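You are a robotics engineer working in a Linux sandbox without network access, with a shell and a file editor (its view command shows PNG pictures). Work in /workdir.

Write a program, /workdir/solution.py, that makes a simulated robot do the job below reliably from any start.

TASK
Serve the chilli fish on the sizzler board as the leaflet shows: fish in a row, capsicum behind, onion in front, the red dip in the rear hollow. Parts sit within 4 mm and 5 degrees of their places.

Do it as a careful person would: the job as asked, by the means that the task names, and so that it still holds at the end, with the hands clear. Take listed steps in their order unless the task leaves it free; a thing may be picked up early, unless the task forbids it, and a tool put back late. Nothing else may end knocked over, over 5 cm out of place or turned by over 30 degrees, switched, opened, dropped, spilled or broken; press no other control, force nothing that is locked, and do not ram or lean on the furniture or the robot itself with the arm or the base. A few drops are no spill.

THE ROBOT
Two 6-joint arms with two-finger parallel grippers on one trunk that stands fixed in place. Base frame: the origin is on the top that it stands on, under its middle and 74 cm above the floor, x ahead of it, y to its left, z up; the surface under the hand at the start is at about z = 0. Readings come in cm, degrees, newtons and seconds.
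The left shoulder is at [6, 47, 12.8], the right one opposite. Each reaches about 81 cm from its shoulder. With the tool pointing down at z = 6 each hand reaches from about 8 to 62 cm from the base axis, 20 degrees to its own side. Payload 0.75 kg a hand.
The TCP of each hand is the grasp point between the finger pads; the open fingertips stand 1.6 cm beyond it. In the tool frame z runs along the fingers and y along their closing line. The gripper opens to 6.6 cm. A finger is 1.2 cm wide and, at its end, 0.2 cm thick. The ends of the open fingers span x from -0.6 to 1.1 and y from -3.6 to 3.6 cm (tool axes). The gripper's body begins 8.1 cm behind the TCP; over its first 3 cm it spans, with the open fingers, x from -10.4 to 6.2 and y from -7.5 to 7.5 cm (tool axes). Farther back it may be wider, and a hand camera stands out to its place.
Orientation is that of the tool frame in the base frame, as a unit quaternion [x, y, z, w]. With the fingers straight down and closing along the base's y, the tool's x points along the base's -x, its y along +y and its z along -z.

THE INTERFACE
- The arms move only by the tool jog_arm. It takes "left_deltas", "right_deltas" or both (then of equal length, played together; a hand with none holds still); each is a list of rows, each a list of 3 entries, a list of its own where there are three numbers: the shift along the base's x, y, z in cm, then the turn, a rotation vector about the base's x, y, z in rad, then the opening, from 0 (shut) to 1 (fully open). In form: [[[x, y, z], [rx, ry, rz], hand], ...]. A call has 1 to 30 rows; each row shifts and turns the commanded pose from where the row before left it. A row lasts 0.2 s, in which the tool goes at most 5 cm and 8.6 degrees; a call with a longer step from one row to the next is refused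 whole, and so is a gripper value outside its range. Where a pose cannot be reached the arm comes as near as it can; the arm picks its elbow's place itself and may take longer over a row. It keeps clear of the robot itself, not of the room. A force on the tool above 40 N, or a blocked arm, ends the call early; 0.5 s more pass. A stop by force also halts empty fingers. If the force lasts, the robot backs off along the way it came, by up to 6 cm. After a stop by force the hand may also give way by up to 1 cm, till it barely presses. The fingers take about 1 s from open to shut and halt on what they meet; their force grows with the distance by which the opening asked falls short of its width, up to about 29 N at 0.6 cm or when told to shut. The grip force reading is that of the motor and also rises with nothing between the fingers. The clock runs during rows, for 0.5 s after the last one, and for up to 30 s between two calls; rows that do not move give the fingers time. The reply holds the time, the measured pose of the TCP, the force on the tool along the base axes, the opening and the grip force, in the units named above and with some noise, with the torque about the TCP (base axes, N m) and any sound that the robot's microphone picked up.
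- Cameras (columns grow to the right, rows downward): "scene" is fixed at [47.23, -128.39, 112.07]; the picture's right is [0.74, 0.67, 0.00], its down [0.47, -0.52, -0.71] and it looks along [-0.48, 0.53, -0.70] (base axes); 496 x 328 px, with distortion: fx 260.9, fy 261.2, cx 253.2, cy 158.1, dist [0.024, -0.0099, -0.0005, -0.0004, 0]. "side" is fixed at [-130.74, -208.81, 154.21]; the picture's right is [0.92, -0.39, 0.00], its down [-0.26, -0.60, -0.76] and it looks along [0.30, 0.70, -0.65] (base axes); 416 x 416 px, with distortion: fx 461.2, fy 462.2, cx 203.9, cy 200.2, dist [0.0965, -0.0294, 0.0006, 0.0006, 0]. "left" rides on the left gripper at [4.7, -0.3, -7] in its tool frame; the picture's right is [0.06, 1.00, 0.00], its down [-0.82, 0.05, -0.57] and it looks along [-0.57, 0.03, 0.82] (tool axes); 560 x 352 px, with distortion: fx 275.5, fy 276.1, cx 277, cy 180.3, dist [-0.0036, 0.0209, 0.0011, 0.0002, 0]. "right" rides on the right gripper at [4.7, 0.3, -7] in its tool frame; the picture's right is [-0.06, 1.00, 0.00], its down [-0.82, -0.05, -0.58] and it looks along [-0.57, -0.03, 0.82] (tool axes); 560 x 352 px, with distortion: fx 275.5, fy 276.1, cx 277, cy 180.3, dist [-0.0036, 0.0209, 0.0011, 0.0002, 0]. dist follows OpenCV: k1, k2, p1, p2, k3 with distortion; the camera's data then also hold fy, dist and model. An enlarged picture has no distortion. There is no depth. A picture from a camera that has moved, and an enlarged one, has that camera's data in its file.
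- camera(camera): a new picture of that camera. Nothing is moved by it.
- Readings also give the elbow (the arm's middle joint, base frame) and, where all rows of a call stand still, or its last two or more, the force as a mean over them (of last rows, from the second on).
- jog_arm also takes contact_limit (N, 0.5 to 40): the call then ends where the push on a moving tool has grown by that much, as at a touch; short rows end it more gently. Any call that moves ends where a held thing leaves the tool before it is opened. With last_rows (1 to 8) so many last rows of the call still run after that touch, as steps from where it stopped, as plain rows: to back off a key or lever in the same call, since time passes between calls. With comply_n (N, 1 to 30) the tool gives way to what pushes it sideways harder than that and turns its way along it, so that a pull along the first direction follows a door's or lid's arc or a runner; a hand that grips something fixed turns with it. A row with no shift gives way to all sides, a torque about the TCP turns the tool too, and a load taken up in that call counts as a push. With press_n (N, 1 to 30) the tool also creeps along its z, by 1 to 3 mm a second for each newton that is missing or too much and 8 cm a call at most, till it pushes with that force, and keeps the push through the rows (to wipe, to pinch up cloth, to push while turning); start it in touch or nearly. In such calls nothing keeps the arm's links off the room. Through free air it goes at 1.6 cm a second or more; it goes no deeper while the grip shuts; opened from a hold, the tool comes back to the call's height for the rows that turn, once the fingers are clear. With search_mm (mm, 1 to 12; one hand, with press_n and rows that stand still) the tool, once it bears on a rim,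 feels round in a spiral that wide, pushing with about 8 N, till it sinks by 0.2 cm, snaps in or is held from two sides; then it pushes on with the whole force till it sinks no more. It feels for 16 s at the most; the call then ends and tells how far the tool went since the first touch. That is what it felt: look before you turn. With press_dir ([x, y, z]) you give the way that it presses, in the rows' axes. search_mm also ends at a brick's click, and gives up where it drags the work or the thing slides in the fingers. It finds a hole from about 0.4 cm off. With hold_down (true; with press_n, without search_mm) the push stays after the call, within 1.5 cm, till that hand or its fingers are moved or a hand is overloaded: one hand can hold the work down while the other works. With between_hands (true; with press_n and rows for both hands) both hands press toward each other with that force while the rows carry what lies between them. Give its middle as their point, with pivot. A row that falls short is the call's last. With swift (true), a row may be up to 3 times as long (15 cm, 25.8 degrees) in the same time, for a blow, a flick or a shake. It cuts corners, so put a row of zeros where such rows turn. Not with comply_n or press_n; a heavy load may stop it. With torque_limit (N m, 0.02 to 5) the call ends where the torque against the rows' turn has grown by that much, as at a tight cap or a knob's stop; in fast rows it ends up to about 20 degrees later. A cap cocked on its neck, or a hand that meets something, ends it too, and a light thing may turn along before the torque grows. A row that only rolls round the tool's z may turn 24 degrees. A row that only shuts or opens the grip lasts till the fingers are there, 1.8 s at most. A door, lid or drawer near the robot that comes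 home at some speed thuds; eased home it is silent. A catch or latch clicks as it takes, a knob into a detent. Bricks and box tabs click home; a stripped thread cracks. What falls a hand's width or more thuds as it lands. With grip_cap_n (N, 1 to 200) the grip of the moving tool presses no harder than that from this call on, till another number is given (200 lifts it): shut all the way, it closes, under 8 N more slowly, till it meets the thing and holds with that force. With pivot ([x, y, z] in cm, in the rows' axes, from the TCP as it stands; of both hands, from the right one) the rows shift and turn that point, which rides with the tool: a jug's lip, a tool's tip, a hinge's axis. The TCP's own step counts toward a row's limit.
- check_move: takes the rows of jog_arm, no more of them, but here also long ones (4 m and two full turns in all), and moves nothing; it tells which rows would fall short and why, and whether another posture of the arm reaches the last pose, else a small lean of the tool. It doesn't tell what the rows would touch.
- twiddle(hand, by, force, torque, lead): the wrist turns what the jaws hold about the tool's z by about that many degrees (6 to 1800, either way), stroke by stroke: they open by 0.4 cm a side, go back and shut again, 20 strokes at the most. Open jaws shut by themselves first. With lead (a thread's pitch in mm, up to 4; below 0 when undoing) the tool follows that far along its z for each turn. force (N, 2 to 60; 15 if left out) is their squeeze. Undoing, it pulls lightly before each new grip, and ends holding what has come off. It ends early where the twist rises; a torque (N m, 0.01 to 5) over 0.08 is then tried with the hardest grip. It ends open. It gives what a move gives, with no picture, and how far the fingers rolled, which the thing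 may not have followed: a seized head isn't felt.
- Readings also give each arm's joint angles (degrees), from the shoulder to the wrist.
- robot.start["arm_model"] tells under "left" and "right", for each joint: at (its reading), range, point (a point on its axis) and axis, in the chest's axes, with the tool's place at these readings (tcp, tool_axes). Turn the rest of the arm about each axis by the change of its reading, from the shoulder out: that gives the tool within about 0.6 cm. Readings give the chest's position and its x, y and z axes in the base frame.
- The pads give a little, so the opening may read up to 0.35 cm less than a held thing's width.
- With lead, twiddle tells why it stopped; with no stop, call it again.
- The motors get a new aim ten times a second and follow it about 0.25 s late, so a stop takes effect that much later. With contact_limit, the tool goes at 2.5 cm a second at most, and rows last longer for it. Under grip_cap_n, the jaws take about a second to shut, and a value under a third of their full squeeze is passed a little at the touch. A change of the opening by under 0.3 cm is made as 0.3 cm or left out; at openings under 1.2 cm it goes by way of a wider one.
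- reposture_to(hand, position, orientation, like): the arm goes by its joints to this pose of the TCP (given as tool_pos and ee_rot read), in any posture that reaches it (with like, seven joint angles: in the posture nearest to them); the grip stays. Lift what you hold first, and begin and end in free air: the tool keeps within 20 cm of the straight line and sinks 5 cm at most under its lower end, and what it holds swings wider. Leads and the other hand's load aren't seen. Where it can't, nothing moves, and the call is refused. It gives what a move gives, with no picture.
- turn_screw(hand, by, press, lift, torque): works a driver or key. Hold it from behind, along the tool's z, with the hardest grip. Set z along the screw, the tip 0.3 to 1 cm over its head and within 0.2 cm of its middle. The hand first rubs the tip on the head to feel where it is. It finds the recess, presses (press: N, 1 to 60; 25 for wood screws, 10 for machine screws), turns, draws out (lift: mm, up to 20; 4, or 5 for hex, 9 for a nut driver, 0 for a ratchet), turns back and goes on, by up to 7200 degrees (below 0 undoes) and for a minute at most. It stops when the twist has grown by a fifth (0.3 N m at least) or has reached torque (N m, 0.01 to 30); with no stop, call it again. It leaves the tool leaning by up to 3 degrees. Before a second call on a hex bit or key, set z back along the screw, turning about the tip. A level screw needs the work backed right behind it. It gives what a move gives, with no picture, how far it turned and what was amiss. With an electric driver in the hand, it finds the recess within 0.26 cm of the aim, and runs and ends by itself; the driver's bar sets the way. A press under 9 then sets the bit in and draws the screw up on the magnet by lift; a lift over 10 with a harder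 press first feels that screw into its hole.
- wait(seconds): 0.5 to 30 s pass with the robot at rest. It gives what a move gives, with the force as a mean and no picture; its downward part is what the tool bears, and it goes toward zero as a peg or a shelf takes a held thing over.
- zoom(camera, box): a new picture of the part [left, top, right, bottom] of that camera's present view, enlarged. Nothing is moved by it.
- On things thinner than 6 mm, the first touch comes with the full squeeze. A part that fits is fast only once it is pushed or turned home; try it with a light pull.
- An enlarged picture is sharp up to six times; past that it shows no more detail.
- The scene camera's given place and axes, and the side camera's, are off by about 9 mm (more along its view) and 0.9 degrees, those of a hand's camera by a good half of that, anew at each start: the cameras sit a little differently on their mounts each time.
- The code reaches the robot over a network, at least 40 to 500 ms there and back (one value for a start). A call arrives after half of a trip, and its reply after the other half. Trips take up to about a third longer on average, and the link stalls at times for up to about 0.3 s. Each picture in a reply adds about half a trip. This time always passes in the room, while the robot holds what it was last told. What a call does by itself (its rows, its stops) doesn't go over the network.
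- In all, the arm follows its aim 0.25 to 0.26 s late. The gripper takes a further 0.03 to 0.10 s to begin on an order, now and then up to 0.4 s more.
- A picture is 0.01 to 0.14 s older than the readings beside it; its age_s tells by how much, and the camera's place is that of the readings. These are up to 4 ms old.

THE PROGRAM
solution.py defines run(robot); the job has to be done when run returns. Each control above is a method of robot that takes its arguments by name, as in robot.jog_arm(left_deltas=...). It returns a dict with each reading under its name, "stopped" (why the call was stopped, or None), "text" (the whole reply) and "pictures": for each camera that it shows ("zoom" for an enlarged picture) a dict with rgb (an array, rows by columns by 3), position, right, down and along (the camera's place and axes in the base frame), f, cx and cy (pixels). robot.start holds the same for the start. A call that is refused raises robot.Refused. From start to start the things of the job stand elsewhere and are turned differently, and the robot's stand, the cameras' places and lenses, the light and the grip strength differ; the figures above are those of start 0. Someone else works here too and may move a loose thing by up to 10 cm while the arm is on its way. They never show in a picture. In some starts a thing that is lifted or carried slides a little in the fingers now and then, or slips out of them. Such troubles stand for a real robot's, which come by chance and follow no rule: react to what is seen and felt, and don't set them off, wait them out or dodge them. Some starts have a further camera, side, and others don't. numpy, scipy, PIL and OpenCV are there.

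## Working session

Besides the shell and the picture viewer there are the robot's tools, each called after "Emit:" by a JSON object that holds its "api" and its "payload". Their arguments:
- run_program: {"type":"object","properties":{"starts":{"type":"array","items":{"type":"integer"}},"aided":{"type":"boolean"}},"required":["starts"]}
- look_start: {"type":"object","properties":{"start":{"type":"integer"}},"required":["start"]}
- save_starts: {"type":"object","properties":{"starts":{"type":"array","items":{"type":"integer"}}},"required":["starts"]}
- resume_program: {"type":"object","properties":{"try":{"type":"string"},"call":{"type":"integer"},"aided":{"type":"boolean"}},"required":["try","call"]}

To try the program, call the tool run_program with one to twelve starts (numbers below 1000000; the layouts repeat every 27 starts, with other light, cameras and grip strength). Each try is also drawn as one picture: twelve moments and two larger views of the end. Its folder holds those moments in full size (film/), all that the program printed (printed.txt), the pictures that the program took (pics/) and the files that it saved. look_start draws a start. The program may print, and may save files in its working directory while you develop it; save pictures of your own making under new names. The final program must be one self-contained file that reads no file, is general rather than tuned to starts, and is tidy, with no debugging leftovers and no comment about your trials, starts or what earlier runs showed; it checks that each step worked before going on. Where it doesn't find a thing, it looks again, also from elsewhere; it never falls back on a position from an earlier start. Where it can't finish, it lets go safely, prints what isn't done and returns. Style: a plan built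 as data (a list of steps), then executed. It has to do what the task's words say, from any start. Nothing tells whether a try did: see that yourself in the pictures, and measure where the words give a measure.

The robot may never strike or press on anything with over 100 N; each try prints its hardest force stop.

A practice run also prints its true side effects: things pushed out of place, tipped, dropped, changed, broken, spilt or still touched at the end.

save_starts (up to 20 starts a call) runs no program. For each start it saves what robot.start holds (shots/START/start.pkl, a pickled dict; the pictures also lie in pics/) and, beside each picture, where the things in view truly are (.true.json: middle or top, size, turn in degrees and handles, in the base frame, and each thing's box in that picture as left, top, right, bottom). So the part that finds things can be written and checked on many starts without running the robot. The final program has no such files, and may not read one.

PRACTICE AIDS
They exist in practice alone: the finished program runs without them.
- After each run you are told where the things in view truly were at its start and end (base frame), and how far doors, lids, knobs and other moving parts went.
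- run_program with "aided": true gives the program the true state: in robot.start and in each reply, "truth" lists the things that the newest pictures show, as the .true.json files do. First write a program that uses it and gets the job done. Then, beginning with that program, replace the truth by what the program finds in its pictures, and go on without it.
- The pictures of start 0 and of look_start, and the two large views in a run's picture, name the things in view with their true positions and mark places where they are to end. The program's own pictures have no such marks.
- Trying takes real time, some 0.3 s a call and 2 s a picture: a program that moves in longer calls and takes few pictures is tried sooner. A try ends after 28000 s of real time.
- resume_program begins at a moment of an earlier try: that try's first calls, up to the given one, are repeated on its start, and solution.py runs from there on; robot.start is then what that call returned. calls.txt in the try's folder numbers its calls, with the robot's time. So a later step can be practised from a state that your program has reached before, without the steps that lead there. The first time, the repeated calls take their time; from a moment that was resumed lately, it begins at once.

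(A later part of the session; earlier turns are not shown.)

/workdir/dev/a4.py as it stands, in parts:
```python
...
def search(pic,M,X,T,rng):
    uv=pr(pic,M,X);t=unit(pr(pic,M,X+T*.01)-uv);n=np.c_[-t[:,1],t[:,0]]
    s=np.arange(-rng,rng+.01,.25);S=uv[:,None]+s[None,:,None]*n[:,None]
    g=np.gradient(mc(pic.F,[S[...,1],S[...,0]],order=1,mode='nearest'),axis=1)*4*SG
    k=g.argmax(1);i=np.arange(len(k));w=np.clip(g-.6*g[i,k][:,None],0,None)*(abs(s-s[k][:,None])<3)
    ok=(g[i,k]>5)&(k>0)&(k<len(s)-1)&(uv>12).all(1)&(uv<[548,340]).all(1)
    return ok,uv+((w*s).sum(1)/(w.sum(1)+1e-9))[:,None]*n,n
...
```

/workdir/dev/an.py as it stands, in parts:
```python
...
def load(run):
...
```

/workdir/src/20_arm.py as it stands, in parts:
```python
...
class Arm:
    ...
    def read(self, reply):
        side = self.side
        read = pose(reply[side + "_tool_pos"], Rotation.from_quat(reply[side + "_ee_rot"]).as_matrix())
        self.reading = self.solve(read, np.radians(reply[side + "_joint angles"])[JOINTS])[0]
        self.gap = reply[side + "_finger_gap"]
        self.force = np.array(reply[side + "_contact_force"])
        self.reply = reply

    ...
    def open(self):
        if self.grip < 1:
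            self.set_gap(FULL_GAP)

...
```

```bash
cd /workdir; grep -h FINAL runs/020_*/notes.txt; cat dev/dbg.py; cat dev/nn.sh
```

```text
FINAL di(0.2 0.0 0.0|1|0) fi(-0.1 0.1 0.0|-1|1) fi(-0.0 0.2 0.0|-1|1) fi(0.0 0.0 0.0|-2|1) fi(-0.2 -0.1 0.1|-1|1) fi(-0.1 -0.1 0.1|-2|1) ca(-0.0 -0.2 0.0|-1|0) ca(0.0 -0.3 0.1|-2|0) on(-0.1 0.2 0.0|-3|0) on(-0.2 0.0 0.1|-1|0) sofar ch(-0.0 0.1 0.0|0|0) sp(0.1 0.1 0.0|0|0) li(0.0 -0.3 0.0|0|0) t=3839 spent 81 cpu 232
FINAL di(0.1 0.1 0.0|0|0) fi(0.1 0.0 0.0|-1|0) fi(-0.2 -0.1 0.0|-1|0) fi(-0.1 -0.0 0.0|-1|0) fi(-0.3 -0.1 0.0|-2|0) fi(-0.3 0.1 0.0|-1|0) ca(-0.1 -0.1 0.0|1|0) ca(-0.3 -0.1 0.0|-1|0) on(-0.2 0.1 0.0|0|0) on(-0.2 -0.1 0.0|-1|0) so(-0.2 -0.1 0.0|0|0) ch(0.1 -0.0 0.0|0|0) sp(-0.0 0.1 0.0|-1|0) li(0.1 -0.0 0.0|0|0) t=1755 spent 33 cpu 81
FINAL di(0.1 0.1 0.0|0|0) fi(0.0 -0.2 0.0|-2|0) fi(-0.0 -0.0 0.0|-1|0) fi(0.0 0.0 0.0|-1|0) fi(0.0 -0.2 0.0|-1|0) fi(0.0 -0.1 0.0|-2|0) ca(-0.2 -0.1 0.0|0|0) ca(-0.0 -0.0 0.0|-1|0) on(-0.2 -0.1 0.0|0|0) on(-0.1 -0.0 0.0|-1|0) so(-0.2 0.1 0.0|0|0) ch(0.1 0.2 0.0|0|0) sp(-0.2 0.1 0.0|-1|0) li(-0.0 0.1 0.0|0|0) t=1562 spent 25 cpu 73
FINAL di(0.1 0.3 0.0|0|0) fi(0.2 0.0 0.0|-1|0) fi(0.1 0.0 0.0|-1|0) fi(-0.1 -0.2 0.0|-2|0) fi(-0.3 -0.1 0.0|-1|0) fi(-0.1 -0.3 0.0|-1|0) ca(0.0 -0.0 0.0|-1|0) ca(-0.1 -0.2 0.0|-2|0) on(-0.1 -0.0 0.0|-1|0) on(-0.2 -0.2 0.0|-1|0) so(0.2 0.0 0.0|0|0) ch(0.1 -0.1 0.0|0|0) sp(-0.0 0.3 0.0|0|0) li(0.0 0.0 0.0|0|0) t=1813 spent 32 cpu 91
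FINAL di(0.2 0.2 0.0|0|0) fi(-0.0 -0.2 0.0|0|0) fi(-0.1 -0.0 0.0|1|0) fi(-0.1 -0.0 0.0|0|0) fi(-0.2 -0.1 0.0|-1|0) fi(-0.1 -0.2 0.0|-1|0) ca(-0.0 -0.2 0.0|1|0) ca(-0.3 -0.2 0.0|0|0) on(-0.1 -0.0 0.0|-1|0) on(-0.1 -0.1 0.0|-1|0) so(-0.1 -0.3 0.0|0|0) ch(0.2 -0.2 0.0|0|0) sp(0.1 -0.1 0.0|-1|0) li(0.1 -0.1 0.0|0|0) t=2205 spent 30 cpu 88
FINAL di(0.1 -0.0 0.0|0|0) fi(-0.0 0.1 0.0|0|0) fi(-0.1 0.1 0.0|0|0) fi(0.0 0.2 0.0|0|0) fi(-0.1 -0.1 0.0|0|0) fi(0.1 0.1 0.0|0|0) ca(-0.2 -0.0 0.0|0|0) ca(0.0 0.0 0.0|-1|0) on(-0.0 0.2 0.0|0|0) on(0.2 0.1 0.0|0|0) so(0.0 0.1 0.0|0|0) ch(0.1 0.2 0.0|0|0) sp(-0.1 -0.0 0.0|0|0) li(0.2 0.0 0.0|0|0) t=1858 spent 35 cpu 98
FINAL di(-0.1 0.2 0.0|-1|0) fi(-0.0 -0.2 0.0|1|1) fi(0.1 0.0 0.0|1|1) fi(-0.1 -0.1 0.0|0|1) fi(-0.0 -0.1 0.0|1|1) fi(-0.1 -0.1 0.0|0|1) ca(-0.0 -0.1 0.1|1|0) ca(-0.0 -0.1 0.1|1|0) on(0.0 -0.1 0.0|1|0) on(-0.2 0.1 0.0|0|0) so(-0.1 0.1 0.0|0|0) ch(0.1 0.0 0.0|0|0) sp(-0.2 0.1 0.0|0|0) li(-0.0 0.0 0.0|0|0) t=1505 spent 28 cpu 82
FINAL di(0.1 -0.1 0.0|0|0) fi(0.0 -0.0 0.0|1|0) fi(-0.0 0.0 0.0|1|0) fi(0.0 0.1 0.0|-1|0) fi(0.0 -0.0 0.0|0|0) fi(-0.1 0.0 0.0|1|0) ca(-0.0 0.1 0.0|-2|0) ca(-0.0 0.2 0.0|1|0) on(0.2 -0.0 0.0|0|0) on(-0.1 0.1 0.0|-1|0) so(-0.0 0.0 0.0|0|0) ch(-0.1 0.1 0.0|0|0) sp(0.1 0.0 0.0|0|0) li(0.0 -0.1 0.0|0|0) t=1771 spent 31 cpu 84
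FINAL di(-0.0 -0.0 0.0|1|0) fi(0.1 -0.1 0.0|0|0) fi(-0.0 -0.2 0.0|1|0) fi(0.1 -0.0 0.0|-1|0) fi(-0.2 -0.1 0.0|-2|0) fi(-0.1 0.1 0.0|-2|0) ca(0.1 -0.1 0.0|0|0) ca(0.2 0.1 0.0|1|0) on(0.2 0.1 0.0|-2|0) on(-0.0 -0.0 0.0|0|0) so(0.1 0.1 0.0|0|0) ch(0.0 0.0 0.0|0|0) sp(0.1 0.1 0.0|1|0) li(0.2 -0.1 0.0|0|0) t=1832 spent 38 cpu 91
FINAL di(0.1 -0.1 0.0|0|0) fi(-0.0 0.2 0.0|-2|0) fi(-0.2 0.0 0.0|1|0) fi(-0.1 0.1 0.0|0|0) fi(-0.2 0.0 0.0|1|0) fi(-0.1 0.2 0.0|-1|0) ca(-0.2 0.1 0.0|0|0) ca(-0.1 0.1 0.0|0|0) on(-0.1 -0.1 0.0|-2|0) on(-0.1 0.2 0.0|0|0) so(0.0 -0.3 0.0|0|0) ch(0.2 -0.0 0.0|0|0) sp(0.1 0.0 0.0|0|0) li(0.1 -0.1 0.0|0|0) t=1650 spent 26 cpu 76
np.set_printoptions(precision=2,suppress=True,linewidth=200)
def note(*a):
    with open('notes.txt','a') as f: print(*[('%.2f'%x if isinstance(x,float) else x) for x in a],file=f)
def truly(view,thing,frame=None):
    """truth of the thing relative to the true board, against the belief relative to the believed board"""
    r=view.arm.robot;T=r.log[-1]['out'].get('truth')
    if not T: return ''
    for t in T:
        if 'board' in t['name']: r.board=t
    frame=thing.frame if frame is None else frame;kind=thing.kind
    C=[t for t in T if kind.name in t['name']]
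    if not C or not r.board: return ''
    B=W[0].scene.one('board').frame;M=B@inverse(flat(*r.board['centre'][:2],0,r.board['yaw']))
    c=place(frame,[0,0,kind.cloud[:,2].max()/2]);t=min(C,key=lambda t:np.linalg.norm(place(M,t['centre'])-c))
    return 'TRUE-est %s yaw %.1f tilt %s pic %d'%(place(M,t['centre'])-c,wrap(t['yaw']+yaw_of(M)-yaw_of(frame)),t['tilt'],len(r.log)-1)
W=[]
_init=Waiter.__init__
def _i(s,*a): W.append(s);_init(s,*a)
Waiter.__init__=_i
_run=run
def run(robot):
    robot=Logged(robot);robot.board=None
    for t in robot.start.get('truth',[]):
        if 'board' in t['name']: robot.board=t
    try: _run(robot)
    except Exception:
        import traceback;note('CRASH',traceback.format_exc());print('CRASH',traceback.format_exc()[-200:])
    finally: robot.dump()
FITS=[]
_fit=fit
def fit(shape,views,guess,sigma,reach=.5,others=(),pivot=(0,0,0)):
    r=_fit(shape,views,guess,sigma,reach,others,pivot)
    if len(views)==1:
        v=views[0];FITS.append(dict(i=len(v.arm.robot.log)-1,kind=([k for k in KINDS if shape.colour in (KINDS[k].shape.colour,"grey" if k=="spoon" else 0) and (KINDS[k].shape is shape or isinstance(shape,Trace))]+['fish'])[0],trace=(shape.points,shape.normals) if isinstance(shape,Trace) else None,guess=guess,sigma=sigma,reach=reach,others=[np.float32(cv2.convexHull(np.float32(v.project(o)))) for o in others if v.local(o)[:,2].mean()>2],pivot=pivot,found=tuple(r),frame=v.frame,tool=v.tool,mount=v.arm.mount))
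    return r
_dump=Logged.dump
def _d(s): _dump(s);pickle.dump(FITS,open('fits.pkl','wb'))
Logged.dump=_d
_go=Arm.go
def _g(s,goal,*a,**k):
    try: _go(s,goal,*a,**k)
    except Trouble:
        note('GO FAILED',len(s.robot.log),offset(s.pose,goal)*[1,1,1,57,57,57],goal[:3,3],s.force,s.strain(goal),np.degrees(s.reading));raise
Arm.go=_g
def _true(name,near=None):
    for e in reversed(W[0].arms[0].robot.log):
        C=[t for t in e['out'].get('truth') or [] if name in t['name'] and not(name=='spoon' and 0)]
        if near is not None: C=[t for t in C if np.hypot(*(np.array(t['centre'][:2])-near))<2]
        if C: return min(C,key=lambda t:0 if near is None else np.hypot(*(np.array(t['centre'][:2])-near)))
        if near is not None and e['call']=='camera' and W[0].arms[0].robot.log[-1] is e and not FINAL: return None
FINAL=[]
def verdict(step):
    b=_true(step.on)
    if not b: return ''
    G=flat(*b['centre'][:2],b['foot_top_z'][0],b['yaw'])@flat(*step.seat);t=_true(step.what,G[:2,3])
    if not t: return 'far'
    d=place(inverse(flat(*G[:3,3],b['yaw'])),[*t['centre'][:2],t['foot_top_z'][0]])
    return '(%.1f %.1f %.1f|%d|%d)'%(*d,wrap(t['yaw']-yaw_of(G))*(KINDS[step.what].turns==1),t['tilt'])
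_run2=run
def run(robot):
    _run2(robot);FINAL.append(1)
    s=' '.join(st.what[:2]+verdict(st) for st in PLAN);note('FINAL',s,'t=%d'%max(a.reply['t'] for a in W[0].arms),'spent',sum(W[0].spent.values()),'cpu %d'%time.process_time())
#!/bin/bash
# nn.sh run start from to
sed -n "$3,$4p" /workdir/runs/$1_start$2/notes.txt | grep -vE "^(keep|find)" | sed -E 's/ +/ /g;s/\[ /[/g;s/ \]/]/g;s/Room\(opening=//;s/, keep.*cost=[0-9.]+\)//' | cut -c1-${5:-190}
```

View /workdir/runs/020_start33/film.png

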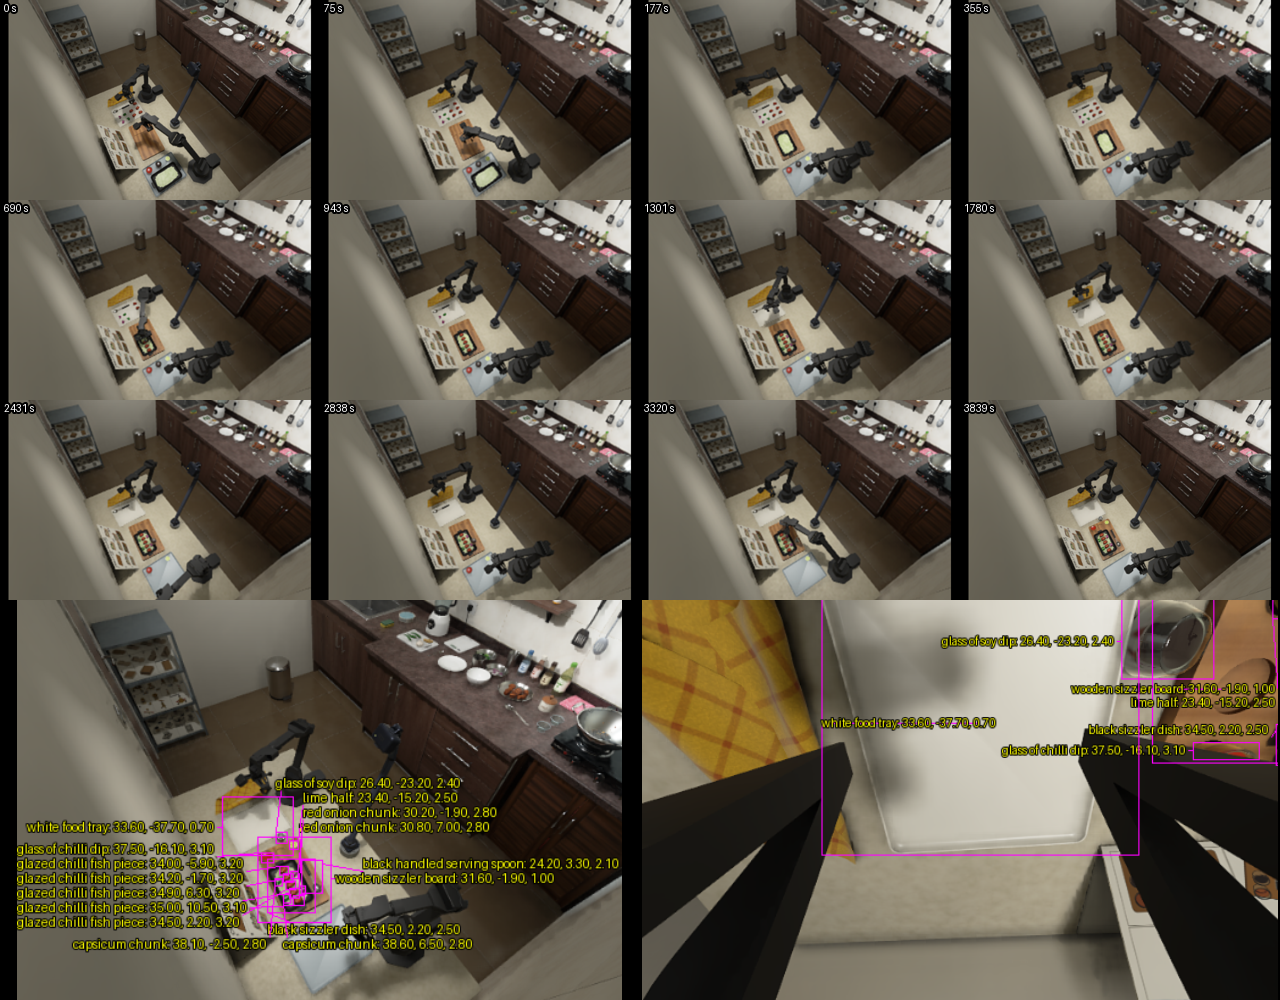

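```bash
cd /workdir; dev/nn.sh 020 33 40 58; echo ...; dev/nn.sh 020 33 95 113; echo ...;  dev/nn.sh 020 33 432 452; echo ...; dev/nn.sh 020 33 1052 1066; cat dev/lg.py
```

```text
SURVEY, missing []
 align tray 0.99 86 0.06 [-0. -0.02 0.07 -0.07 -0.22 -0.03]
 measure dish 0.99 104 0.03 [33.28 36.61 0.34] 0.6 TRUE-est [0.12 -0.06 0.06] yaw 0.2 tilt 0 pic 51
CHECK dish 0 34.59 94.8 t=91 far
LEG left [0. 6.75 1.3] 0.70 tip 0.71 lean -14 cost 11.4 [33.28 36.61] -> [34.79 2.05 1.4] -94 tilt 0
 home dish 0.99 54 0.11 [33.36 36.59 0.38] 0.5 TRUE-est [0.04 -0.04 0.02] yaw 0.3 tilt 0 pic 53
 home dish 0.99 26 0.14 [33.26 36.6 0.43] 0.2 TRUE-est [0.14 -0.05 -0.03] yaw 0.6 tilt 0 pic 57
 home dish 0.90 18 0.16 [33.32 36.61 0.42] 0.1 TRUE-est [0.08 -0.06 -0.02] yaw 0.7 tilt 0 pic 60
 at 0.45 [0.07 0.03 0.08 -0. -0.01 0.] [-0.4 0.4 1.5]
 shut 0.57 0.70 20.70
 feel 1.00 26 0.10 [0.04 -0.15 0.03 24.47 -0.09 2.55] tilt 25.3 gap 0.57 TRUE-est [0.13 -0.13 -0.12] yaw 0.5 tilt 25 pic 64
 feel 1.00 23 0.10 [-0.17 -0.02 0.04 -2.63 -27.21 3.55] tilt 26.6 gap 0.61 TRUE-est [0.08 0. -0.12] yaw 0.1 tilt 26 pic 67
 align board 0.96 39 0.24 [-0.02 -0.06 0.03 -0.03 -0.03 0.03]
 put [-0.4 -0.02 -6.24 -0.29 -0.66 -1.03] 5.94
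GO FAILED 70 [0.17 -0.05 1.49 -1.1 -1.22 0.01] [41.75 1.55 10.51] [4.9 -5.4 -7.6] 0.9982041599175245 [46.95 52.45 34.65 14.69 93.69 -48.38]
TROUBLE dish the left hand does not get where it should
...
 align board 1.00 108 0.05 [-0.02 0.05 -0.06 -0.15 0.05 -0.39]
 measure dish 0.99 104 0.03 [34.85 1.8 1.4] -94.3 TRUE-est [-0.01 -0.01 0.1] yaw 0.1 tilt 0 pic 140
 align board 0.95 47 0.11 [-0.03 0.04 0.01 0.19 0.2 -0.04]
 measure dish 0.99 108 0.04 [34.98 1.77 1.42] -94.2 TRUE-est [-0.15 0.02 0.08] yaw -0.0 tilt 0 pic 143
 align board 0.97 35 0.30 [-0. -0.01 -0.01 0.01 -0.03 0.04]
 measure dish 0.99 105 0.03 [34.98 1.76 1.42] -94.3 TRUE-est [-0.14 0.03 0.08] yaw 0.1 tilt 0 pic 145
CHECK dish 1 0.34 -0.0 t=280 (0.3 0.1 0.0|0|0)
LEG left [0. -6.75 1.3] 0.70 tip 0.64 lean -4 cost 6.8 [34.88 1.79] -> [34.75 2.1 1.4] -94 tilt 0
 align board 0.98 88 0.13 [-0.09 -0.09 -0. 0.04 -0.29 0.17]
 home dish 0.99 59 0.12 [35.04 1.72 1.44] -94.6 TRUE-est [-0.2 0.07 0.06] yaw 0.4 tilt 0 pic 147
 align board 0.95 30 0.28 [-0.17 -0. 0.03 -0.02 0.08 0.11]
 home dish 0.97 38 0.15 [35.07 1.79 1.47] -94.8 TRUE-est [-0.23 -0. 0.03] yaw 0.6 tilt 0 pic 150
 align board 0.83 17 0.28 [-0.17 -0. 0.03 -0.03 0.02 0.06]
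 home dish 0.96 37 0.16 [35.04 1.83 1.46] -94.9 TRUE-est [-0.2 -0.04 0.04] yaw 0.7 tilt 0 pic 152
 at 0.45 [-0.01 -0.02 0.04 0. -0. -0.] [0.2 -0.9 0.6]
 shut 0.42 0.70 20.90
 feel 1.00 21 0.10 [0. 0. -0. 2.63 27.19 0.59] tilt 27.6 gap 0.49 TRUE-est [0.14 0.03 -0.43] yaw -0.9 tilt 26 pic 158
TROUBLE dish the left arm was stopped (stopped in row 3 (left hand): the held thing left the tool; the commanded pose is now the measured one)
...
 feel 0.90 30 0.06 [0.01 -0.01 -0.05 0.14 -1.03 -0.61] tilt 0.8 gap 3.61 TRUE-est [0.05 0.01 0.04] yaw -0.5 tilt 0 pic 590
 align dish 0.96 35 0.05 [-0.01 0.01 0.05 -0.11 0.02 -0.]
 put [-0.01 0.09 -0.78 0.13 -0.03 -0.05] 0.02
 set [-0.05 -0.02 -0.12 -0.18 0.23 -0.18] [0.5 -0.4 1.2]
 align dish 0.94 45 0.04 [-0.01 0.04 -0.02 -0.03 0.15 -0.12]
 measure onion 0.97 38 0.02 [30.42 -2.29 1.9] -93.5 TRUE-est [0.02 0.06 0.05] yaw -0.7 tilt 0 pic 598
CHECK onion 1 0.07 0.3 t=1170 (-0.2 0.0 0.1|-1|0)
 align tray 0.99 52 0.17 [0.09 -0.04 0.02 0.02 -0.08 -0.1]
 measure soy dip 0.95 51 0.01 [34.11 25.22 0.47] 24.5 TRUE-est [0.13 -0.16 -0.07] yaw -113.7 tilt 0 pic 601
CHECK soy dip 0 41.35 118.7 t=1177 far
LEG left [0. 0. 3.3] 5.60 tip 2.41 lean 20 cost 12.0 [34.11 25.22] -> [23.48 -10.84 2.] 85 tilt 0
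 home soy dip 0.90 51 0.01 [34.14 25.24 0.42] 24.5 TRUE-est [0.1 -0.19 -0.02] yaw -113.7 tilt 0 pic 603
 home soy dip 0.99 51 0.01 [34.08 25.21 0.43] 24.5 TRUE-est [0.16 -0.15 -0.03] yaw -113.7 tilt 0 pic 607
 home soy dip 0.97 51 0.01 [34.14 25.23 0.44] 24.5 TRUE-est [0.1 -0.17 -0.04] yaw -113.7 tilt 0 pic 609
 at 0.7 [0.09 0.07 0.12 -0. -0.01 0.01] [0.4 0.2 1.4]
 shut 5.43 5.60 10.20
 feel 0.98 49 0.03 [-0.02 -0.03 -0. 0.02 0.04 -0.] tilt 0.4 gap 5.43 TRUE-est [0.19 -0.15 0.04] yaw -113.8 tilt 0 pic 613
TROUBLE soy dip the left arm was stopped (stopped in row 11 (left hand): the held thing left the tool; the commanded pose is now the measured one)
...
SURVEY, missing ['soy dip']
 align tray 0.98 46 0.08 [0.06 -0.03 0. -0.02 -0.03 -0.06]
 measure chilli dip 0.98 51 0.01 [43.13 25.3 0.48] -12.9 TRUE-est [0.11 -0.19 -0.08] yaw -76.3 tilt 0 pic 1544
CHECK chilli dip 0 42.17 81.3 t=3146 far
LEG left [0. 0. 3.3] 5.60 tip 2.41 lean 20 cost 12.7 [43.13 25.3] -> [23.5 -10.86 2.] -124 tilt 0
 home chilli dip 0.87 51 0.01 [42.99 25.28 0.46] 2.1 TRUE-est [0.25 -0.17 -0.06] yaw -91.3 tilt 0 pic 1547
 home chilli dip 0.88 51 0.01 [43.15 25.29 0.48] 2.1 TRUE-est [0.09 -0.18 -0.08] yaw -91.3 tilt 0 pic 1550
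 home chilli dip 0.90 51 0.01 [43.14 25.29 0.42] 2.1 TRUE-est [0.11 -0.18 -0.02] yaw -91.3 tilt 0 pic 1552
 at 0.7 [-0.05 0.06 -0.01 0. 0. 0.] [-1.1 0.5 0.3]
 shut 5.51 5.60 9.90
GO FAILED 1556 [-0.19 0.07 -0.05 -0.13 -0.05 0.03] [42.85 25.25 6.2] [0. 0.5 -2.] 0.0 [37.36 11.78 110. -21.13 44.59 -130.03]
TROUBLE chilli dip the left arm was stopped (stopped in row 4 (left hand): the held thing left the tool; the commanded pose is now the measured one)
"""lg.py RUN START FROM TO : calls"""
import pickle,sys,numpy as np
np.set_printoptions(precision=2,suppress=True,linewidth=200)
L=pickle.load(open('/workdir/runs/%s_start%s/log.pkl'%tuple(sys.argv[1:3]),'rb'))
for i in range(int(sys.argv[3]),int(sys.argv[4])+1):
    e=L[i];kw=e['kw'];o=e['out']
    if e['call']!='jog_arm': print(i,e['call'],kw);continue
    h='left' if 'left_deltas' in kw else 'right';R=kw[h+'_deltas']
    print(i,h[0],len(R),np.sum([r[0] for r in R],0),'g%.2f'%R[-1][2],'->',np.array(o[h+'_tool_pos']),np.array(o[h+'_joint angles'])[[0,1,3,5]],'F',np.array(o[h+'_contact_force']),o[h+'_finger_gap'],o[h+'_finger_force'],(o['stopped'] or '')[:60])
```

```bash
cd /workdir; python3 dev/lg.py 020 33 610 620; python3 - <<'E'
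import pickle,numpy as np
L=pickle.load(open('runs/020_start33/log.pkl','rb'))
for i in list(range(613,680)):
    for t in L[i]['out'].get('truth') or []:
        if 'soy' in t['name']: print(i,t['centre'],t['tilt'],t.get('size'))
print(L[615]['out']['text'][:600])
E
python3 dev/lg.py 020 33 1552 1560;python3 dev/lg.py 020 33 62 72
```

```text
610 l 6 [ 0.1   0.09 -0.42] g1.00 -> [34.13 25.81  4.02] [ 29.7  17.7 106.1  70.9] F [0.4 0.2 1.4] 6.57 0.0 
611 l 3 [0 0 0] g0.00 -> [34.17 25.81  3.93] [ 29.7  17.7 106.2  70.6] F [ 0.9 -0.2  5.7] 5.43 10.2 
612 l 4 [ 0.48 -0.23  3.46] g0.00 -> [34.26 25.74  5.89] [ 29.6  16.  104.6  74. ] F [ 0.4 -0.4 -2.8] 5.43 10.5 
613 camera {'camera': 'left'}
614 l 16 [-11.55 -36.01   0.77] g0.00 -> [26.61  1.27  7.78] [60.1 26.4 83.3 62.3] F [-0.6  1.6 -0.6] 2.43 0.0 stopped in row 11 (left hand): the held thing left the tool;
615 l 3 [0 0 0] g0.92 -> [26.57  1.25  7.8 ] [60.1 26.4 83.3 62.4] F [-1.3  1.4 -0.3] 6.08 0.1 
616 l 3 [0 0 0] g0.92 -> [26.58  1.24  7.82] [60.1 26.4 83.2 62.4] F [-0.9  1.2 -0.2] 6.08 0.0 
617 l 6 [ 0.21 -0.14  7.31] g0.92 -> [26.91  1.02 13.5 ] [60.  23.5 76.8 70.3] F [ 0.7 -0.6 -1.6] 6.08 0.0 
618 l 15 [16.09 13.47  7.39] g0.92 -> [42.86 14.19 23.12] [ 42.9  31.4  43.7 105.9] F [-4.   3.7 -3.3] 6.08 0.0 
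619 l 3 [0 0 0] g1.00 -> [42.95 14.23 23.07] [ 42.8  31.7  43.3 106.2] F [-4.5  3.7 -2.2] 6.57 0.1 
620 camera {'camera': 'left'}
613 [34.0, 25.3, 4.1] 0 [5.6, 5.6, 3.4]
614 [28.1, 6.4, 5.2] 5 [5.6, 5.6, 3.4]
615 [28.1, 6.4, 5.2] 5 [5.6, 5.6, 3.4]
616 [28.1, 6.4, 5.2] 5 [5.6, 5.6, 3.4]
617 [28.1, 6.4, 5.2] 5 [5.6, 5.6, 3.4]
618 [28.1, 6.4, 5.2] 5 [5.6, 5.6, 3.4]
619 [28.1, 6.4, 5.2] 5 [5.6, 5.6, 3.4]
620 [28.1, 6.4, 5.2] 5 [5.6, 5.6, 3.4]
621 [28.1, 6.4, 5.2] 5 [5.6, 5.6, 3.4]
622 [28.1, 6.4, 5.2] 5 [5.6, 5.6, 3.4]
623 [28.1, 6.4, 5.2] 5 [5.6, 5.6, 3.4]
624 [28.1, 6.4, 5.2] 5 [5.6, 5.6, 3.4]
625 [28.1, 6.4, 5.2] 5 [5.6, 5.6, 3.4]
626 [28.1, 6.4, 5.2] 5 [5.6, 5.6, 3.4]
627 [28.1, 6.4, 5.2] 5 [5.6, 5.6, 3.4]
628 [28.1, 6.4, 5.2] 5 [5.6, 5.6, 3.4]
629 [28.1, 6.4, 5.2] 5 [5.6, 5.6, 3.4]
630 [28.1, 6.4, 5.2] 5 [5.6, 5.6, 3.4]
631 [28.1, 6.4, 5.2] 5 [5.6, 5.6, 3.4]
632 [28.1, 6.4, 5.2] 5 [5.6, 5.6, 3.4]
633 [28.1, 6.4, 5.2] 5 [5.6, 5.6, 3.4]
634 [28.1, 6.4, 5.2] 5 [5.6, 5.6, 3.4]
635 [28.1, 6.4, 5.2] 5 [5.6, 5.6, 3.4]
636 [28.1, 6.4, 5.2] 5 [5.6, 5.6, 3.4]
637 [28.1, 6.4, 5.2] 5 [5.6, 5.6, 3.4]
638 [28.1, 6.4, 5.2] 5 [5.6, 5.6, 3.4]
639 [28.1, 6.4, 5.2] 5 [5.6, 5.6, 3.4]
640 [28.1, 6.4, 5.2] 5 [5.6, 5.6, 3.4]
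641 [28.1, 6.4, 5.2] 5 [5.6, 5.6, 3.4]
642 [28.1, 6.4, 5.2] 5 [5.6, 5.6, 3.4]
643 [28.1, 6.4, 5.2] 5 [5.6, 5.6, 3.4]
644 [28.1, 6.4, 5.2] 5 [5.6, 5.6, 3.4]
645 [28.1, 6.4, 5.2] 5 [5.6, 5.6, 3.4]
646 [28.1, 6.4, 5.2] 5 [5.6, 5.6, 3.4]
647 [28.1, 6.4, 5.2] 5 [5.6, 5.6, 3.4]
648 [28.1, 6.4, 5.2] 5 [5.6, 5.6, 3.4]
649 [28.1, 6.4, 5.2] 5 [5.6, 5.6, 3.4]
650 [28.1, 6.4, 5.2] 5 [5.6, 5.6, 3.4]
651 [28.1, 6.4, 5.2] 5 [5.6, 5.6, 3.4]
652 [28.1, 6.4, 5.2] 5 [5.6, 5.6, 3.4]
653 [28.1, 6.4, 5.2] 5 [5.6, 5.6, 3.4]
654 [28.1, 6.4, 5.2] 5 [5.6, 5.6, 3.4]
655 [28.1, 6.4, 5.2] 5 [5.6, 5.6, 3.4]
656 [28.1, 6.4, 5.2] 5 [5.6, 5.6, 3.4]
657 [28.1, 6.4, 5.2] 5 [5.6, 5.6, 3.4]
658 [28.1, 6.4, 5.2] 5 [5.6, 5.6, 3.4]
659 [28.1, 6.4, 5.2] 5 [5.6, 5.6, 3.4]
660 [28.1, 6.4, 5.2] 5 [5.6, 5.6, 3.4]
661 [28.1, 6.4, 5.2] 5 [5.6, 5.6, 3.4]
662 [28.1, 6.4, 5.2] 5 [5.6, 5.6, 3.4]
663 [28.1, 6.4, 5.2] 5 [5.6, 5.6, 3.4]
664 [28.1, 6.4, 5.2] 5 [5.6, 5.6, 3.4]
665 [28.1, 6.4, 5.2] 5 [5.6, 5.6, 3.4]
666 [28.1, 6.4, 5.2] 5 [5.6, 5.6, 3.4]
667 [28.1, 6.4, 5.2] 5 [5.6, 5.6, 3.4]
668 [28.1, 6.4, 5.2] 5 [5.6, 5.6, 3.4]
669 [28.1, 6.4, 5.2] 5 [5.6, 5.6, 3.4]
670 [28.1, 6.4, 5.2] 5 [5.6, 5.6, 3.4]
671 [28.1, 6.4, 5.2] 5 [5.6, 5.6, 3.4]
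672 [28.1, 6.4, 5.2] 5 [5.6, 5.6, 3.4]
673 [28.1, 6.4, 5.2] 5 [5.6, 5.6, 3.4]
674 [28.1, 6.4, 5.2] 5 [5.6, 5.6, 3.4]
675 [28.1, 6.4, 5.2] 5 [5.6, 5.6, 3.4]
676 [28.1, 6.4, 5.2] 5 [5.6, 5.6, 3.4]
677 [28.1, 6.4, 5.2] 5 [5.6, 5.6, 3.4]
678 [28.1, 6.4, 5.2] 5 [5.6, 5.6, 3.4]
679 [28.1, 6.4, 5.2] 5 [5.6, 5.6, 3.4]
t: 1202.3
left_tool_pos: [26.57, 1.25, 7.8]
left_ee_rot: [-0.496, 0.856, -0.075, -0.125]
left_contact_force: [-1.3, 1.4, -0.3]
left_mean force: [-0.67, 0.97, -0.24]
left_ft_torque: [-0.03, -0.03, -0.02]
left_finger_gap: 6.08
left_finger_force: 0.1
left_joint angles: [60.1, 26.4, 0.0, 83.3, 16.3, 62.4, 113.7]
left_elbow: [15.31, 30.8, 37.0]
right_tool_pos: [26.04, -39.9, 23.17]
right_ee_rot: [0.024, 1.0, -0.005, 0.002]
right_contact_force: [-0.2, -1.0, 0.5]
right_mean force: [0.28, -0.41, 0.17]
right_ft_torque: [0.01, 0.01, 0.03]
right_finger_gap: 6.57
right_finger_force: 0.0
right_joint angles
1552 camera {'camera': 'left'}
1553 l 6 [-0.06  0.02 -0.34] g1.00 -> [42.78 25.16  4.5 ] [ 37.4  13.6 112.   40.9] F [-1.1  0.5  0.3] 6.57 0.1 
1554 l 3 [0 0 0] g0.00 -> [42.77 25.18  4.46] [ 37.4  13.6 112.1  40.8] F [ 0.6 -2.1  5. ] 5.51 9.9 
1555 l 4 [ 0.4  -0.26  3.74] g0.00 -> [42.97 25.15  6.54] [ 37.3  11.7 110.1  44.5] F [ 0.   0.5 -2. ] 3.19 0.0 stopped in row 4 (left hand): the held thing left the tool; 
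1556 l 3 [0 0 0] g0.92 -> [42.98 25.16  6.57] [ 37.3  11.7 110.   44.5] F [-0.9  1.3  0. ] 6.08 0.0 
1557 l 3 [0 0 0] g0.92 -> [42.99 25.15  6.58] [ 37.3  11.7 110.   44.5] F [-0.5  0.  -0.8] 6.08 0.1 
1558 l 6 [ 0.26 -0.06  6.77] g0.92 -> [43.2  25.16 12.04] [ 37.2   7.1 104.9  53.2] F [ 0.4 -0.1 -2.5] 6.08 0.1 
1559 l 30 [-0.48 -9.43  8.17] g0.92 -> [42.89 15.73 21.46] [ 41.3  30.5  48.4 105.3] F [-3.   2.6 -0.8] 6.08 0.1 
1560 l 5 [-0.04 -1.28  1.3 ] g0.92 -> [42.95 14.36 23.01] [ 42.7  31.4  43.8 106. ] F [-4.7  4.3 -2.4] 6.08 0.1 
62 l 3 [0 0 0] g0.00 -> [32.97 43.41  2.41] [  2.   -7.9 144.1  31.4] F [-0.8 -0.3  2.4] 0.57 20.7 
63 l 9 [0.44 0.26 6.96] g0.00 -> [32.83 43.71  7.89] [  2.2 -16.4 138.6  45.6] F [ 0.2  0.4 -7.7] 0.57 20.8 
64 camera {'camera': 'left'}
65 l 4 [-0.13  0.15  4.28] g0.00 -> [32.81 43.98 12.09] [  2.  -20.9 133.4  55.2] F [ 0.9  1.  -7.7] 0.65 20.8 
66 l 19 [  8.39 -42.37  -2.74] g0.00 -> [41.9   1.73  9.33] [46.5 53.1 32.1 94.4] F [-5.4  6.  -6.4] 0.61 21.5 
67 camera {'camera': 'left'}
68 l 5 [-0.5   0.13  3.02] g0.00 -> [41.28  1.8   8.57] [46.9 52.7 34.2 93.9] F [ 5.9 -7.2 -5.8] 0.61 20.7 
69 l 6 [0.17 0.09 1.45] g0.00 -> [41.27  1.85  8.56] [46.9 52.6 34.4 93.9] F [ 4.9 -5.4 -7.6] 0.61 20.8 
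70 l 3 [-0.45  0.55  2.  ] g0.00 -> [40.99  2.29  9.04] [46.9 52.6 33.5 96.2] F [-1.6  1.6 -4.8] 0.68 21.0 stopped in row 3 (left hand): the arm was blocked; the comma
71 l 3 [0 0 0] g0.19 -> [41.02  2.3   9.04] [46.9 52.6 33.4 96.2] F [-1.6  2.7 -0.3] 1.25 0.1 
72 l 3 [0 0 0] g0.19 -> [41.02  2.28  9.05] [46.9 52.6 33.3 96.2] F [-2.1  2.4 -1.2] 1.25 0.1 
```

```bash
cd /workdir; ls runs | cut -c1-3 | uniq -c | tr '\n' ' '; cat > dev/sl2.py <<'E'
import sys,glob,re,collections
for run in sorted(sum([glob.glob('/workdir/runs/%s_start*'%p) for p in sys.argv[1:]],[])):
    try: N=open(run+'/notes.txt').read().split('\n')
    except Exception: continue
    kind=None;out=[];n=collections.Counter();leg='';slid=0;shut=''
    for k,l in enumerate(N):
        l=re.sub(r'\s+',' ',l).replace('[ ','[')
        if l.startswith('CHECK'): kind=l.split()[1]
        if l.startswith('LEG'): leg=re.search(r'(left|right).*lean -?\d+',l).group(0);feel=0;slid=0
        if l.startswith(' shut'): n[kind]+=1;shut=l.split()[1]
        if l.startswith(' feel'):
            feel+=1;v=[float(x) for x in re.search(r'\[([^\]]*)\]',l).group(1).split()]
            d=sum(x*x for x in v[:3])**.5
            if d>.3+slid and kind!='dish': out.append('   slide %s feel%d %s %s @%d'%(kind,feel,v,leg,k+1));slid=d
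        if l.startswith('TROUBLE') and ('left the' in l or 'does not lie' in l): out.append('   SLIP %s after feel%d shut %s %s @%d'%(kind,feel,shut,leg,k+1))
    print(run[-11:],sum(n.values()),'picks')
    for o in out: print(o)
E
python3 dev/sl2.py 015 016 017 018 019 020 | cut -c1-170
```

```text
      1 002       1 004       1 005       1 006       1 007       4 008       1 009       1 010       1 011       1 012       8 013       1 014       8 015       6 016       6 017       1 018       6 019      10 020 /015_start1 0 picks
015_start16 0 picks
015_start18 0 picks
015_start25 1 picks
015_start26 0 picks
/015_start7 0 picks
/015_start8 0 picks
/015_start9 0 picks
/016_start1 2 picks
016_start16 2 picks
016_start25 2 picks
/016_start7 2 picks
/016_start8 2 picks
/016_start9 2 picks
/017_start1 29 picks
   SLIP fish after feel1 shut 4.39 right [0. 0.2 1.3] 4.55 tip 0.81 lean 20 @217
   slide capsicum feel3 [0.12, 0.14, -0.64, -6.87, 12.51, 3.17] right [0. 0. 1.4] 2.45 tip 0.50 lean 0 @430
   slide onion feel4 [-0.23, -0.27, 0.03, -0.29, 0.61, 2.09] right [0. 0. 1.4] 2.45 tip 0.60 lean 10 @676
   slide soy feel4 [-0.11, 0.05, 0.5, 5.9, 0.49, 0.06] left [0. 0. 3.3] 5.60 tip 2.50 lean 29 @738
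   slide fish feel1 [-0.33, -0.04, -0.05, 0.09, 0.77, 0.04] left [0. 0.2 1.3] 4.55 tip 0.70 lean 10 @1163
   slide fish feel1 [-0.07, 0.28, -0.66, 1.09, 0.97, -3.06] right [0. -0.2 1.3] 4.55 tip 0.70 lean 10 @1715
017_start16 27 picks
   slide fish feel2 [0.11, 0.2, -0.21, 1.11, 0.42, -0.93] right [0. -0.2 1.3] 4.55 tip 1.10 lean -10 @330
   slide soy feel1 [0.3, -0.08, 0.19, 0.77, 3.24, -0.02] right [0. 0. 3.3] 5.60 tip 2.20 lean 0 @798
   slide chilli feel2 [-0.25, 0.11, 0.2, 0.01, 0.66, -0.0] right [0. 0. 3.3] 5.60 tip 2.20 lean 0 @865
017_start25 31 picks
   slide fish feel4 [0.05, -0.34, -0.11, 0.68, 0.01, -0.22] left [0. 0.2 1.3] 4.55 tip 0.90 lean -29 @199
   slide fish feel2 [-0.28, 0.1, -0.08, 0.99, -1.35, 0.08] left [0. 0.2 1.3] 4.55 tip 0.81 lean 20 @374
   slide capsicum feel4 [0.1, 0.13, -0.56, -4.52, 10.54, 2.77] right [0. 0. 1.4] 2.45 tip 0.60 lean -10 @406
/017_start7 28 picks
   slide capsicum feel1 [0.2, -0.05, -0.47, -0.11, -0.45, -0.77] right [0. 0. 1.4] 2.45 tip 0.50 lean 0 @345
   slide onion feel2 [-0.01, 0.25, -0.74, -0.65, 1.0, 1.32] right [0. 0. 1.4] 2.45 tip 0.50 lean 0 @527
   slide onion feel1 [0.04, 0.36, 0.08, 6.72, -1.31, 5.54] right [0. 0.25 0.8 ] 3.60 tip 0.85 lean 29 @602
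   slide chilli feel2 [0.11, -0.17, 0.24, -0.58, -0.49, 0.0] right [0. 0. 3.3] 5.60 tip 2.20 lean 0 @719
   slide lime feel2 [-0.29, 0.14, -0.33, -16.91, -0.23, -0.06] left [0. 0. 1.9] 4.05 tip 1.40 lean 29 @1093
/017_start8 42 picks
   slide fish feel1 [-0.22, -0.16, -0.17, -1.75, 0.59, 2.1] left [0. 0.2 1.3] 4.55 tip 0.60 lean 0 @275
   slide fish feel1 [-0.23, -0.17, -0.18, -0.96, 0.02, 2.09] left [0. 0.2 1.3] 4.55 tip 0.60 lean 0 @295
   SLIP fish after feel1 shut 4.45 right [0. 0.2 1.3] 4.55 tip 0.81 lean 20 @359
   SLIP capsicum after feel0 shut 3.23 right [0. 0.25 0.8 ] 3.60 tip 0.85 lean 29 @595
   SLIP onion after feel0 shut 3.65 right [0. 0.25 0.8 ] 3.60 tip 0.65 lean 10 @842
   slide chilli feel2 [0.13, 0.12, 0.28, -1.17, 0.42, 0.0] left [0. 0. 3.3] 5.60 tip 2.41 lean 20 @1143
   slide spoon feel2 [0.02, -0.13, -0.3, 0.06, 0.38, 0.09] right [2.3 0. 0.9] 1.40 tip 0.40 lean 0 @1203
   SLIP fish after feel1 shut 2.85 left [0. 0.08 1.3 ] 3.30 tip 1.10 lean 10 @1513
   SLIP fish after feel0 shut 3.81 right [0. -0.2 1.7] 4.55 tip 1.66 lean -20 @1577
   slide fish feel4 [-0.19, -0.3, -0.15, 3.24, 11.3, 0.78] right [0. 0.2 1.3] 4.55 tip 1.10 lean -10 @1705
   slide fish feel4 [0.35, 0.36, 0.06, -19.75, 6.66, -1.01] right [0. -0.2 1.7] 4.55 tip 1.66 lean 20 @1951
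   SLIP fish after feel4 shut 4.19 right [0. -0.2 1.7] 4.55 tip 1.66 lean 20 @1952
   slide fish feel1 [0.05, -0.19, -0.24, -0.64, 0.81, 1.19] left [0. 0.2 1.3] 4.55 tip 0.60 lean 0 @2175
/017_start9 28 picks
   slide fish feel2 [0.07, 0.25, -0.23, 0.58, 1.59, 0.68] left [0. 0.2 1.3] 4.55 tip 0.70 lean 10 @225
   SLIP fish after feel0 shut 4.44 right [0. 0.2 1.3] 4.55 tip 0.90 lean 29 @271
   slide fish feel4 [-0.19, -0.27, -0.11, -0.61, 0.29, 0.72] right [0. 0.2 1.3] 4.55 tip 0.70 lean 10 @433
   slide chilli feel2 [-0.06, 0.29, 0.19, -0.51, 0.47, -0.0] right [0. 0. 3.3] 5.60 tip 2.20 lean 0 @788
/018_start0 6 picks
   slide None feel20 [-0.21, -0.05, -0.22, -1.08, -1.29, 0.82]  @150
019_start10 34 picks
   SLIP fish after feel4 shut 4.39 left [0. 0.2 1.3] 4.55 tip 0.60 lean 0 @165
   slide fish feel3 [-0.15, 0.14, -0.23, 1.37, -0.54, 0.01] left [0. 0.2 1.3] 4.55 tip 0.60 lean 0 @255
   SLIP fish after feel0 shut 4.42 right [0. 0.2 1.3] 4.55 tip 0.90 lean 29 @361
   SLIP onion after feel4 shut 3.40 left [0. 0.25 0.8 ] 3.60 tip 0.56 lean -20 @902
   SLIP onion after feel0 shut 3.54 left [0. 0.25 0.8 ] 3.60 tip 0.65 lean 29 @944
   SLIP onion after feel0 shut 3.30 left [0. 0.25 0.8 ] 3.60 tip 0.65 lean 29 @966
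   slide onion feel1 [-0.15, -0.36, 0.52, 1.86, 1.88, -0.72] left [0. 0.25 0.8 ] 3.60 tip 0.65 lean -29 @987
/019_start2 27 picks
   SLIP capsicum after feel4 shut 3.24 left [0. 0.25 0.8 ] 3.60 tip 0.35 lean 0 @860
019_start21 24 picks
   SLIP capsicum after feel0 shut 3.50 left [0. 0.25 0.8 ] 3.60 tip 0.56 lean 20 @378
   SLIP onion after feel0 shut 3.63 left [0. 0.25 0.8 ] 3.60 tip 0.45 lean 10 @539
019_start26 24 picks
   slide onion feel2 [0.17, 0.01, -0.36, 0.09, 0.29, -0.82] left [0. 0.25 0.8 ] 3.60 tip 0.35 lean 0 @499
/019_start4 20 picks
   slide fish feel1 [0.02, -0.17, -0.29, -0.17, 1.41, -2.9] right [0. 0.2 1.3] 4.55 tip 0.90 lean 29 @237
   slide capsicum feel2 [0.21, -0.16, -0.5, -0.14, -0.48, 0.75] right [0. 0. 1.4] 2.45 tip 0.50 lean 0 @307
/019_start9 25 picks
   SLIP fish after feel0 shut 4.44 right [0. 0.2 1.3] 4.55 tip 0.90 lean 29 @241
   slide capsicum feel1 [0.13, 0.11, -0.28, -0.07, 0.18, 0.23] left [0. 0.25 0.8 ] 3.60 tip 0.45 lean 10 @412
   SLIP spoon after feel1 shut 0.60 right [-2.8 0. 0.7] 0.75 tip 0.66 lean 20 @657
   SLIP spoon after feel1 shut 0.63 right [-1. 0. 0.7] 0.75 tip 0.45 lean 0 @700
   SLIP spoon after feel1 shut 0.60 right [-2.8 0. 0.7] 0.75 tip 0.45 lean 0 @729
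020_start33 24 picks
   SLIP dish after feel1 shut 0.42 left [0. -6.75 1.3 ] 0.70 tip 0.64 lean -4 @112
   slide fish feel1 [-0.02, -0.12, -0.3, 1.26, 1.0, -2.38] right [0. 0.35 1.3 ] 4.55 tip 0.70 lean 29 @136
   slide capsicum feel1 [-0.15, -0.16, 0.22, -8.12, -0.43, -0.47] right [0. 1. 0.8] 3.80 tip 0.35 lean 10 @355
   SLIP soy after feel1 shut 5.43 left [0. 0. 3.3] 5.60 tip 2.41 lean 20 @449
   SLIP chilli after feel0 shut 5.51 left [0. 0. 3.3] 5.60 tip 2.41 lean 20 @1065
   slide spoon feel2 [0.16, 0.09, 0.25, 2.02, -0.76, -0.16] left [2.3 0. 0.9] 1.40 tip 0.40 lean 0 @1305
020_start34 24 picks
020_start35 22 picks
   SLIP dish after feel1 shut 0.40 left [0. -6.75 1.3 ] 0.70 tip 0.64 lean -4 @99
   slide spoon feel2 [-0.04, 0.23, -0.22, -0.43, -0.09, 1.06] right [2.3 0. 0.9] 1.40 tip 0.40 lean 0 @546
020_start36 22 picks
   SLIP fish after feel0 shut 4.44 right [0. 0.35 1.3 ] 4.55 tip 0.70 lean 29 @200
   SLIP onion after feel1 shut 3.72 left [0. 1. 0.8] 3.80 tip 0.46 lean 20 @406
   slide spoon feel2 [0.26, 0.01, -0.58, -34.46, -5.42, -1.5] right [3.8 0. 1. ] 1.40 tip 0.85 lean -10 @601
020_start38 30 picks
   slide capsicum feel3 [-0.06, -0.31, -0.01, -23.27, 16.92, 1.62] right [0. 1. 0.8] 3.80 tip 0.25 lean 0 @384
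   slide capsicum feel1 [0.25, 0.14, -0.12, 0.44, 7.27, 0.82] left [0. 1. 0.8] 3.80 tip 0.35 lean 10 @436
   slide capsicum feel2 [0.67, 0.21, -0.18, -1.86, -25.43, 2.39] left [0. 1. 0.8] 3.80 tip 0.35 lean 10 @437
   slide capsicum feel2 [0.09, 0.01, -0.38, 1.62, 10.86, 1.69] left [0. 1. 0.8] 3.80 tip 0.35 lean 10 @457
   slide capsicum feel1 [0.22, 0.16, -0.14, 1.08, 7.63, 0.61] left [0. 1. 0.8] 3.80 tip 0.35 lean 10 @480
   slide spoon feel1 [-0.1, -0.17, 0.25, 2.94, -0.96, 1.15] left [2.3 0. 0.9] 1.40 tip 0.40 lean 0 @720
   slide lime feel4 [0.07, -0.03, 0.33, 2.8, 2.27, 0.0] left [0. 0. 1.9] 4.05 tip 1.20 lean 10 @780
020_start39 25 picks
   slide fish feel4 [0.02, 0.3, 0.05, 1.21, -0.74, -0.81] left [0. 0.35 1.3 ] 4.55 tip 0.40 lean 0 @134
   SLIP fish after feel0 shut 4.42 right [0. 0.35 1.3 ] 4.55 tip 0.70 lean 29 @284
   slide spoon feel1 [-0.13, 0.32, -0.27, 1.36, 0.1, -0.92] left [2.3 0. 0.9] 1.40 tip 0.50 lean 10 @747
020_start43 21 picks
   slide capsicum feel2 [0.12, 0.09, -0.56, 0.37, 0.13, -0.58] right [0. 0. 1.4] 2.45 tip 0.50 lean 0 @277
020_start44 28 picks
   slide capsicum feel2 [0.06, 0.45, -0.18, -0.45, 13.65, 0.05] left [0. 1. 0.8] 3.80 tip 0.35 lean 10 @406
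   slide capsicum feel1 [0.5, 0.14, -0.28, 1.54, -11.57, 0.34] left [0. 1. 0.8] 3.80 tip 0.25 lean 0 @432
   slide capsicum feel4 [-0.09, -0.01, -1.14, 0.79, -5.6, 0.69] left [0. 1. 0.8] 3.80 tip 0.25 lean 0 @437
   slide capsicum feel3 [0.1, 0.29, -0.06, -0.56, 14.48, 0.66] left [0. 1. 0.8] 3.80 tip 0.35 lean 10 @486
   slide capsicum feel1 [0.18, 0.02, -0.26, -1.4, 12.28, -0.46] left [0. 1. 0.8] 3.80 tip 0.35 lean 10 @505
   slide capsicum feel2 [0.49, 0.12, -0.42, 2.3, -14.29, -0.31] left [0. 1. 0.8] 3.80 tip 0.35 lean 10 @506
   slide soy feel2 [0.04, -0.39, -0.09, 13.35, 1.91, -0.02] left [0. 0. 3.3] 5.60 tip 2.41 lean 20 @656
020_start45 26 picks
   SLIP dish after feel0 shut 0.39 left [0. -6.75 1.3 ] 0.70 tip 0.59 lean 0 @87
   slide fish feel1 [-0.08, 0.11, -0.81, -1.62, 0.07, -1.82] right [0. 0.35 1.3 ] 4.55 tip 0.70 lean 29 @326
020_start51 22 picks
   slide fish feel2 [0.09, -0.05, -0.32, 0.31, 0.11, -0.19] right [0. 0.35 1.3 ] 4.55 tip 0.50 lean 10 @226
   slide fish feel1 [0.36, 0.17, -0.06, 0.16, -0.04, 0.38] left [0. 0.35 1.3 ] 4.55 tip 0.40 lean 0 @261
```

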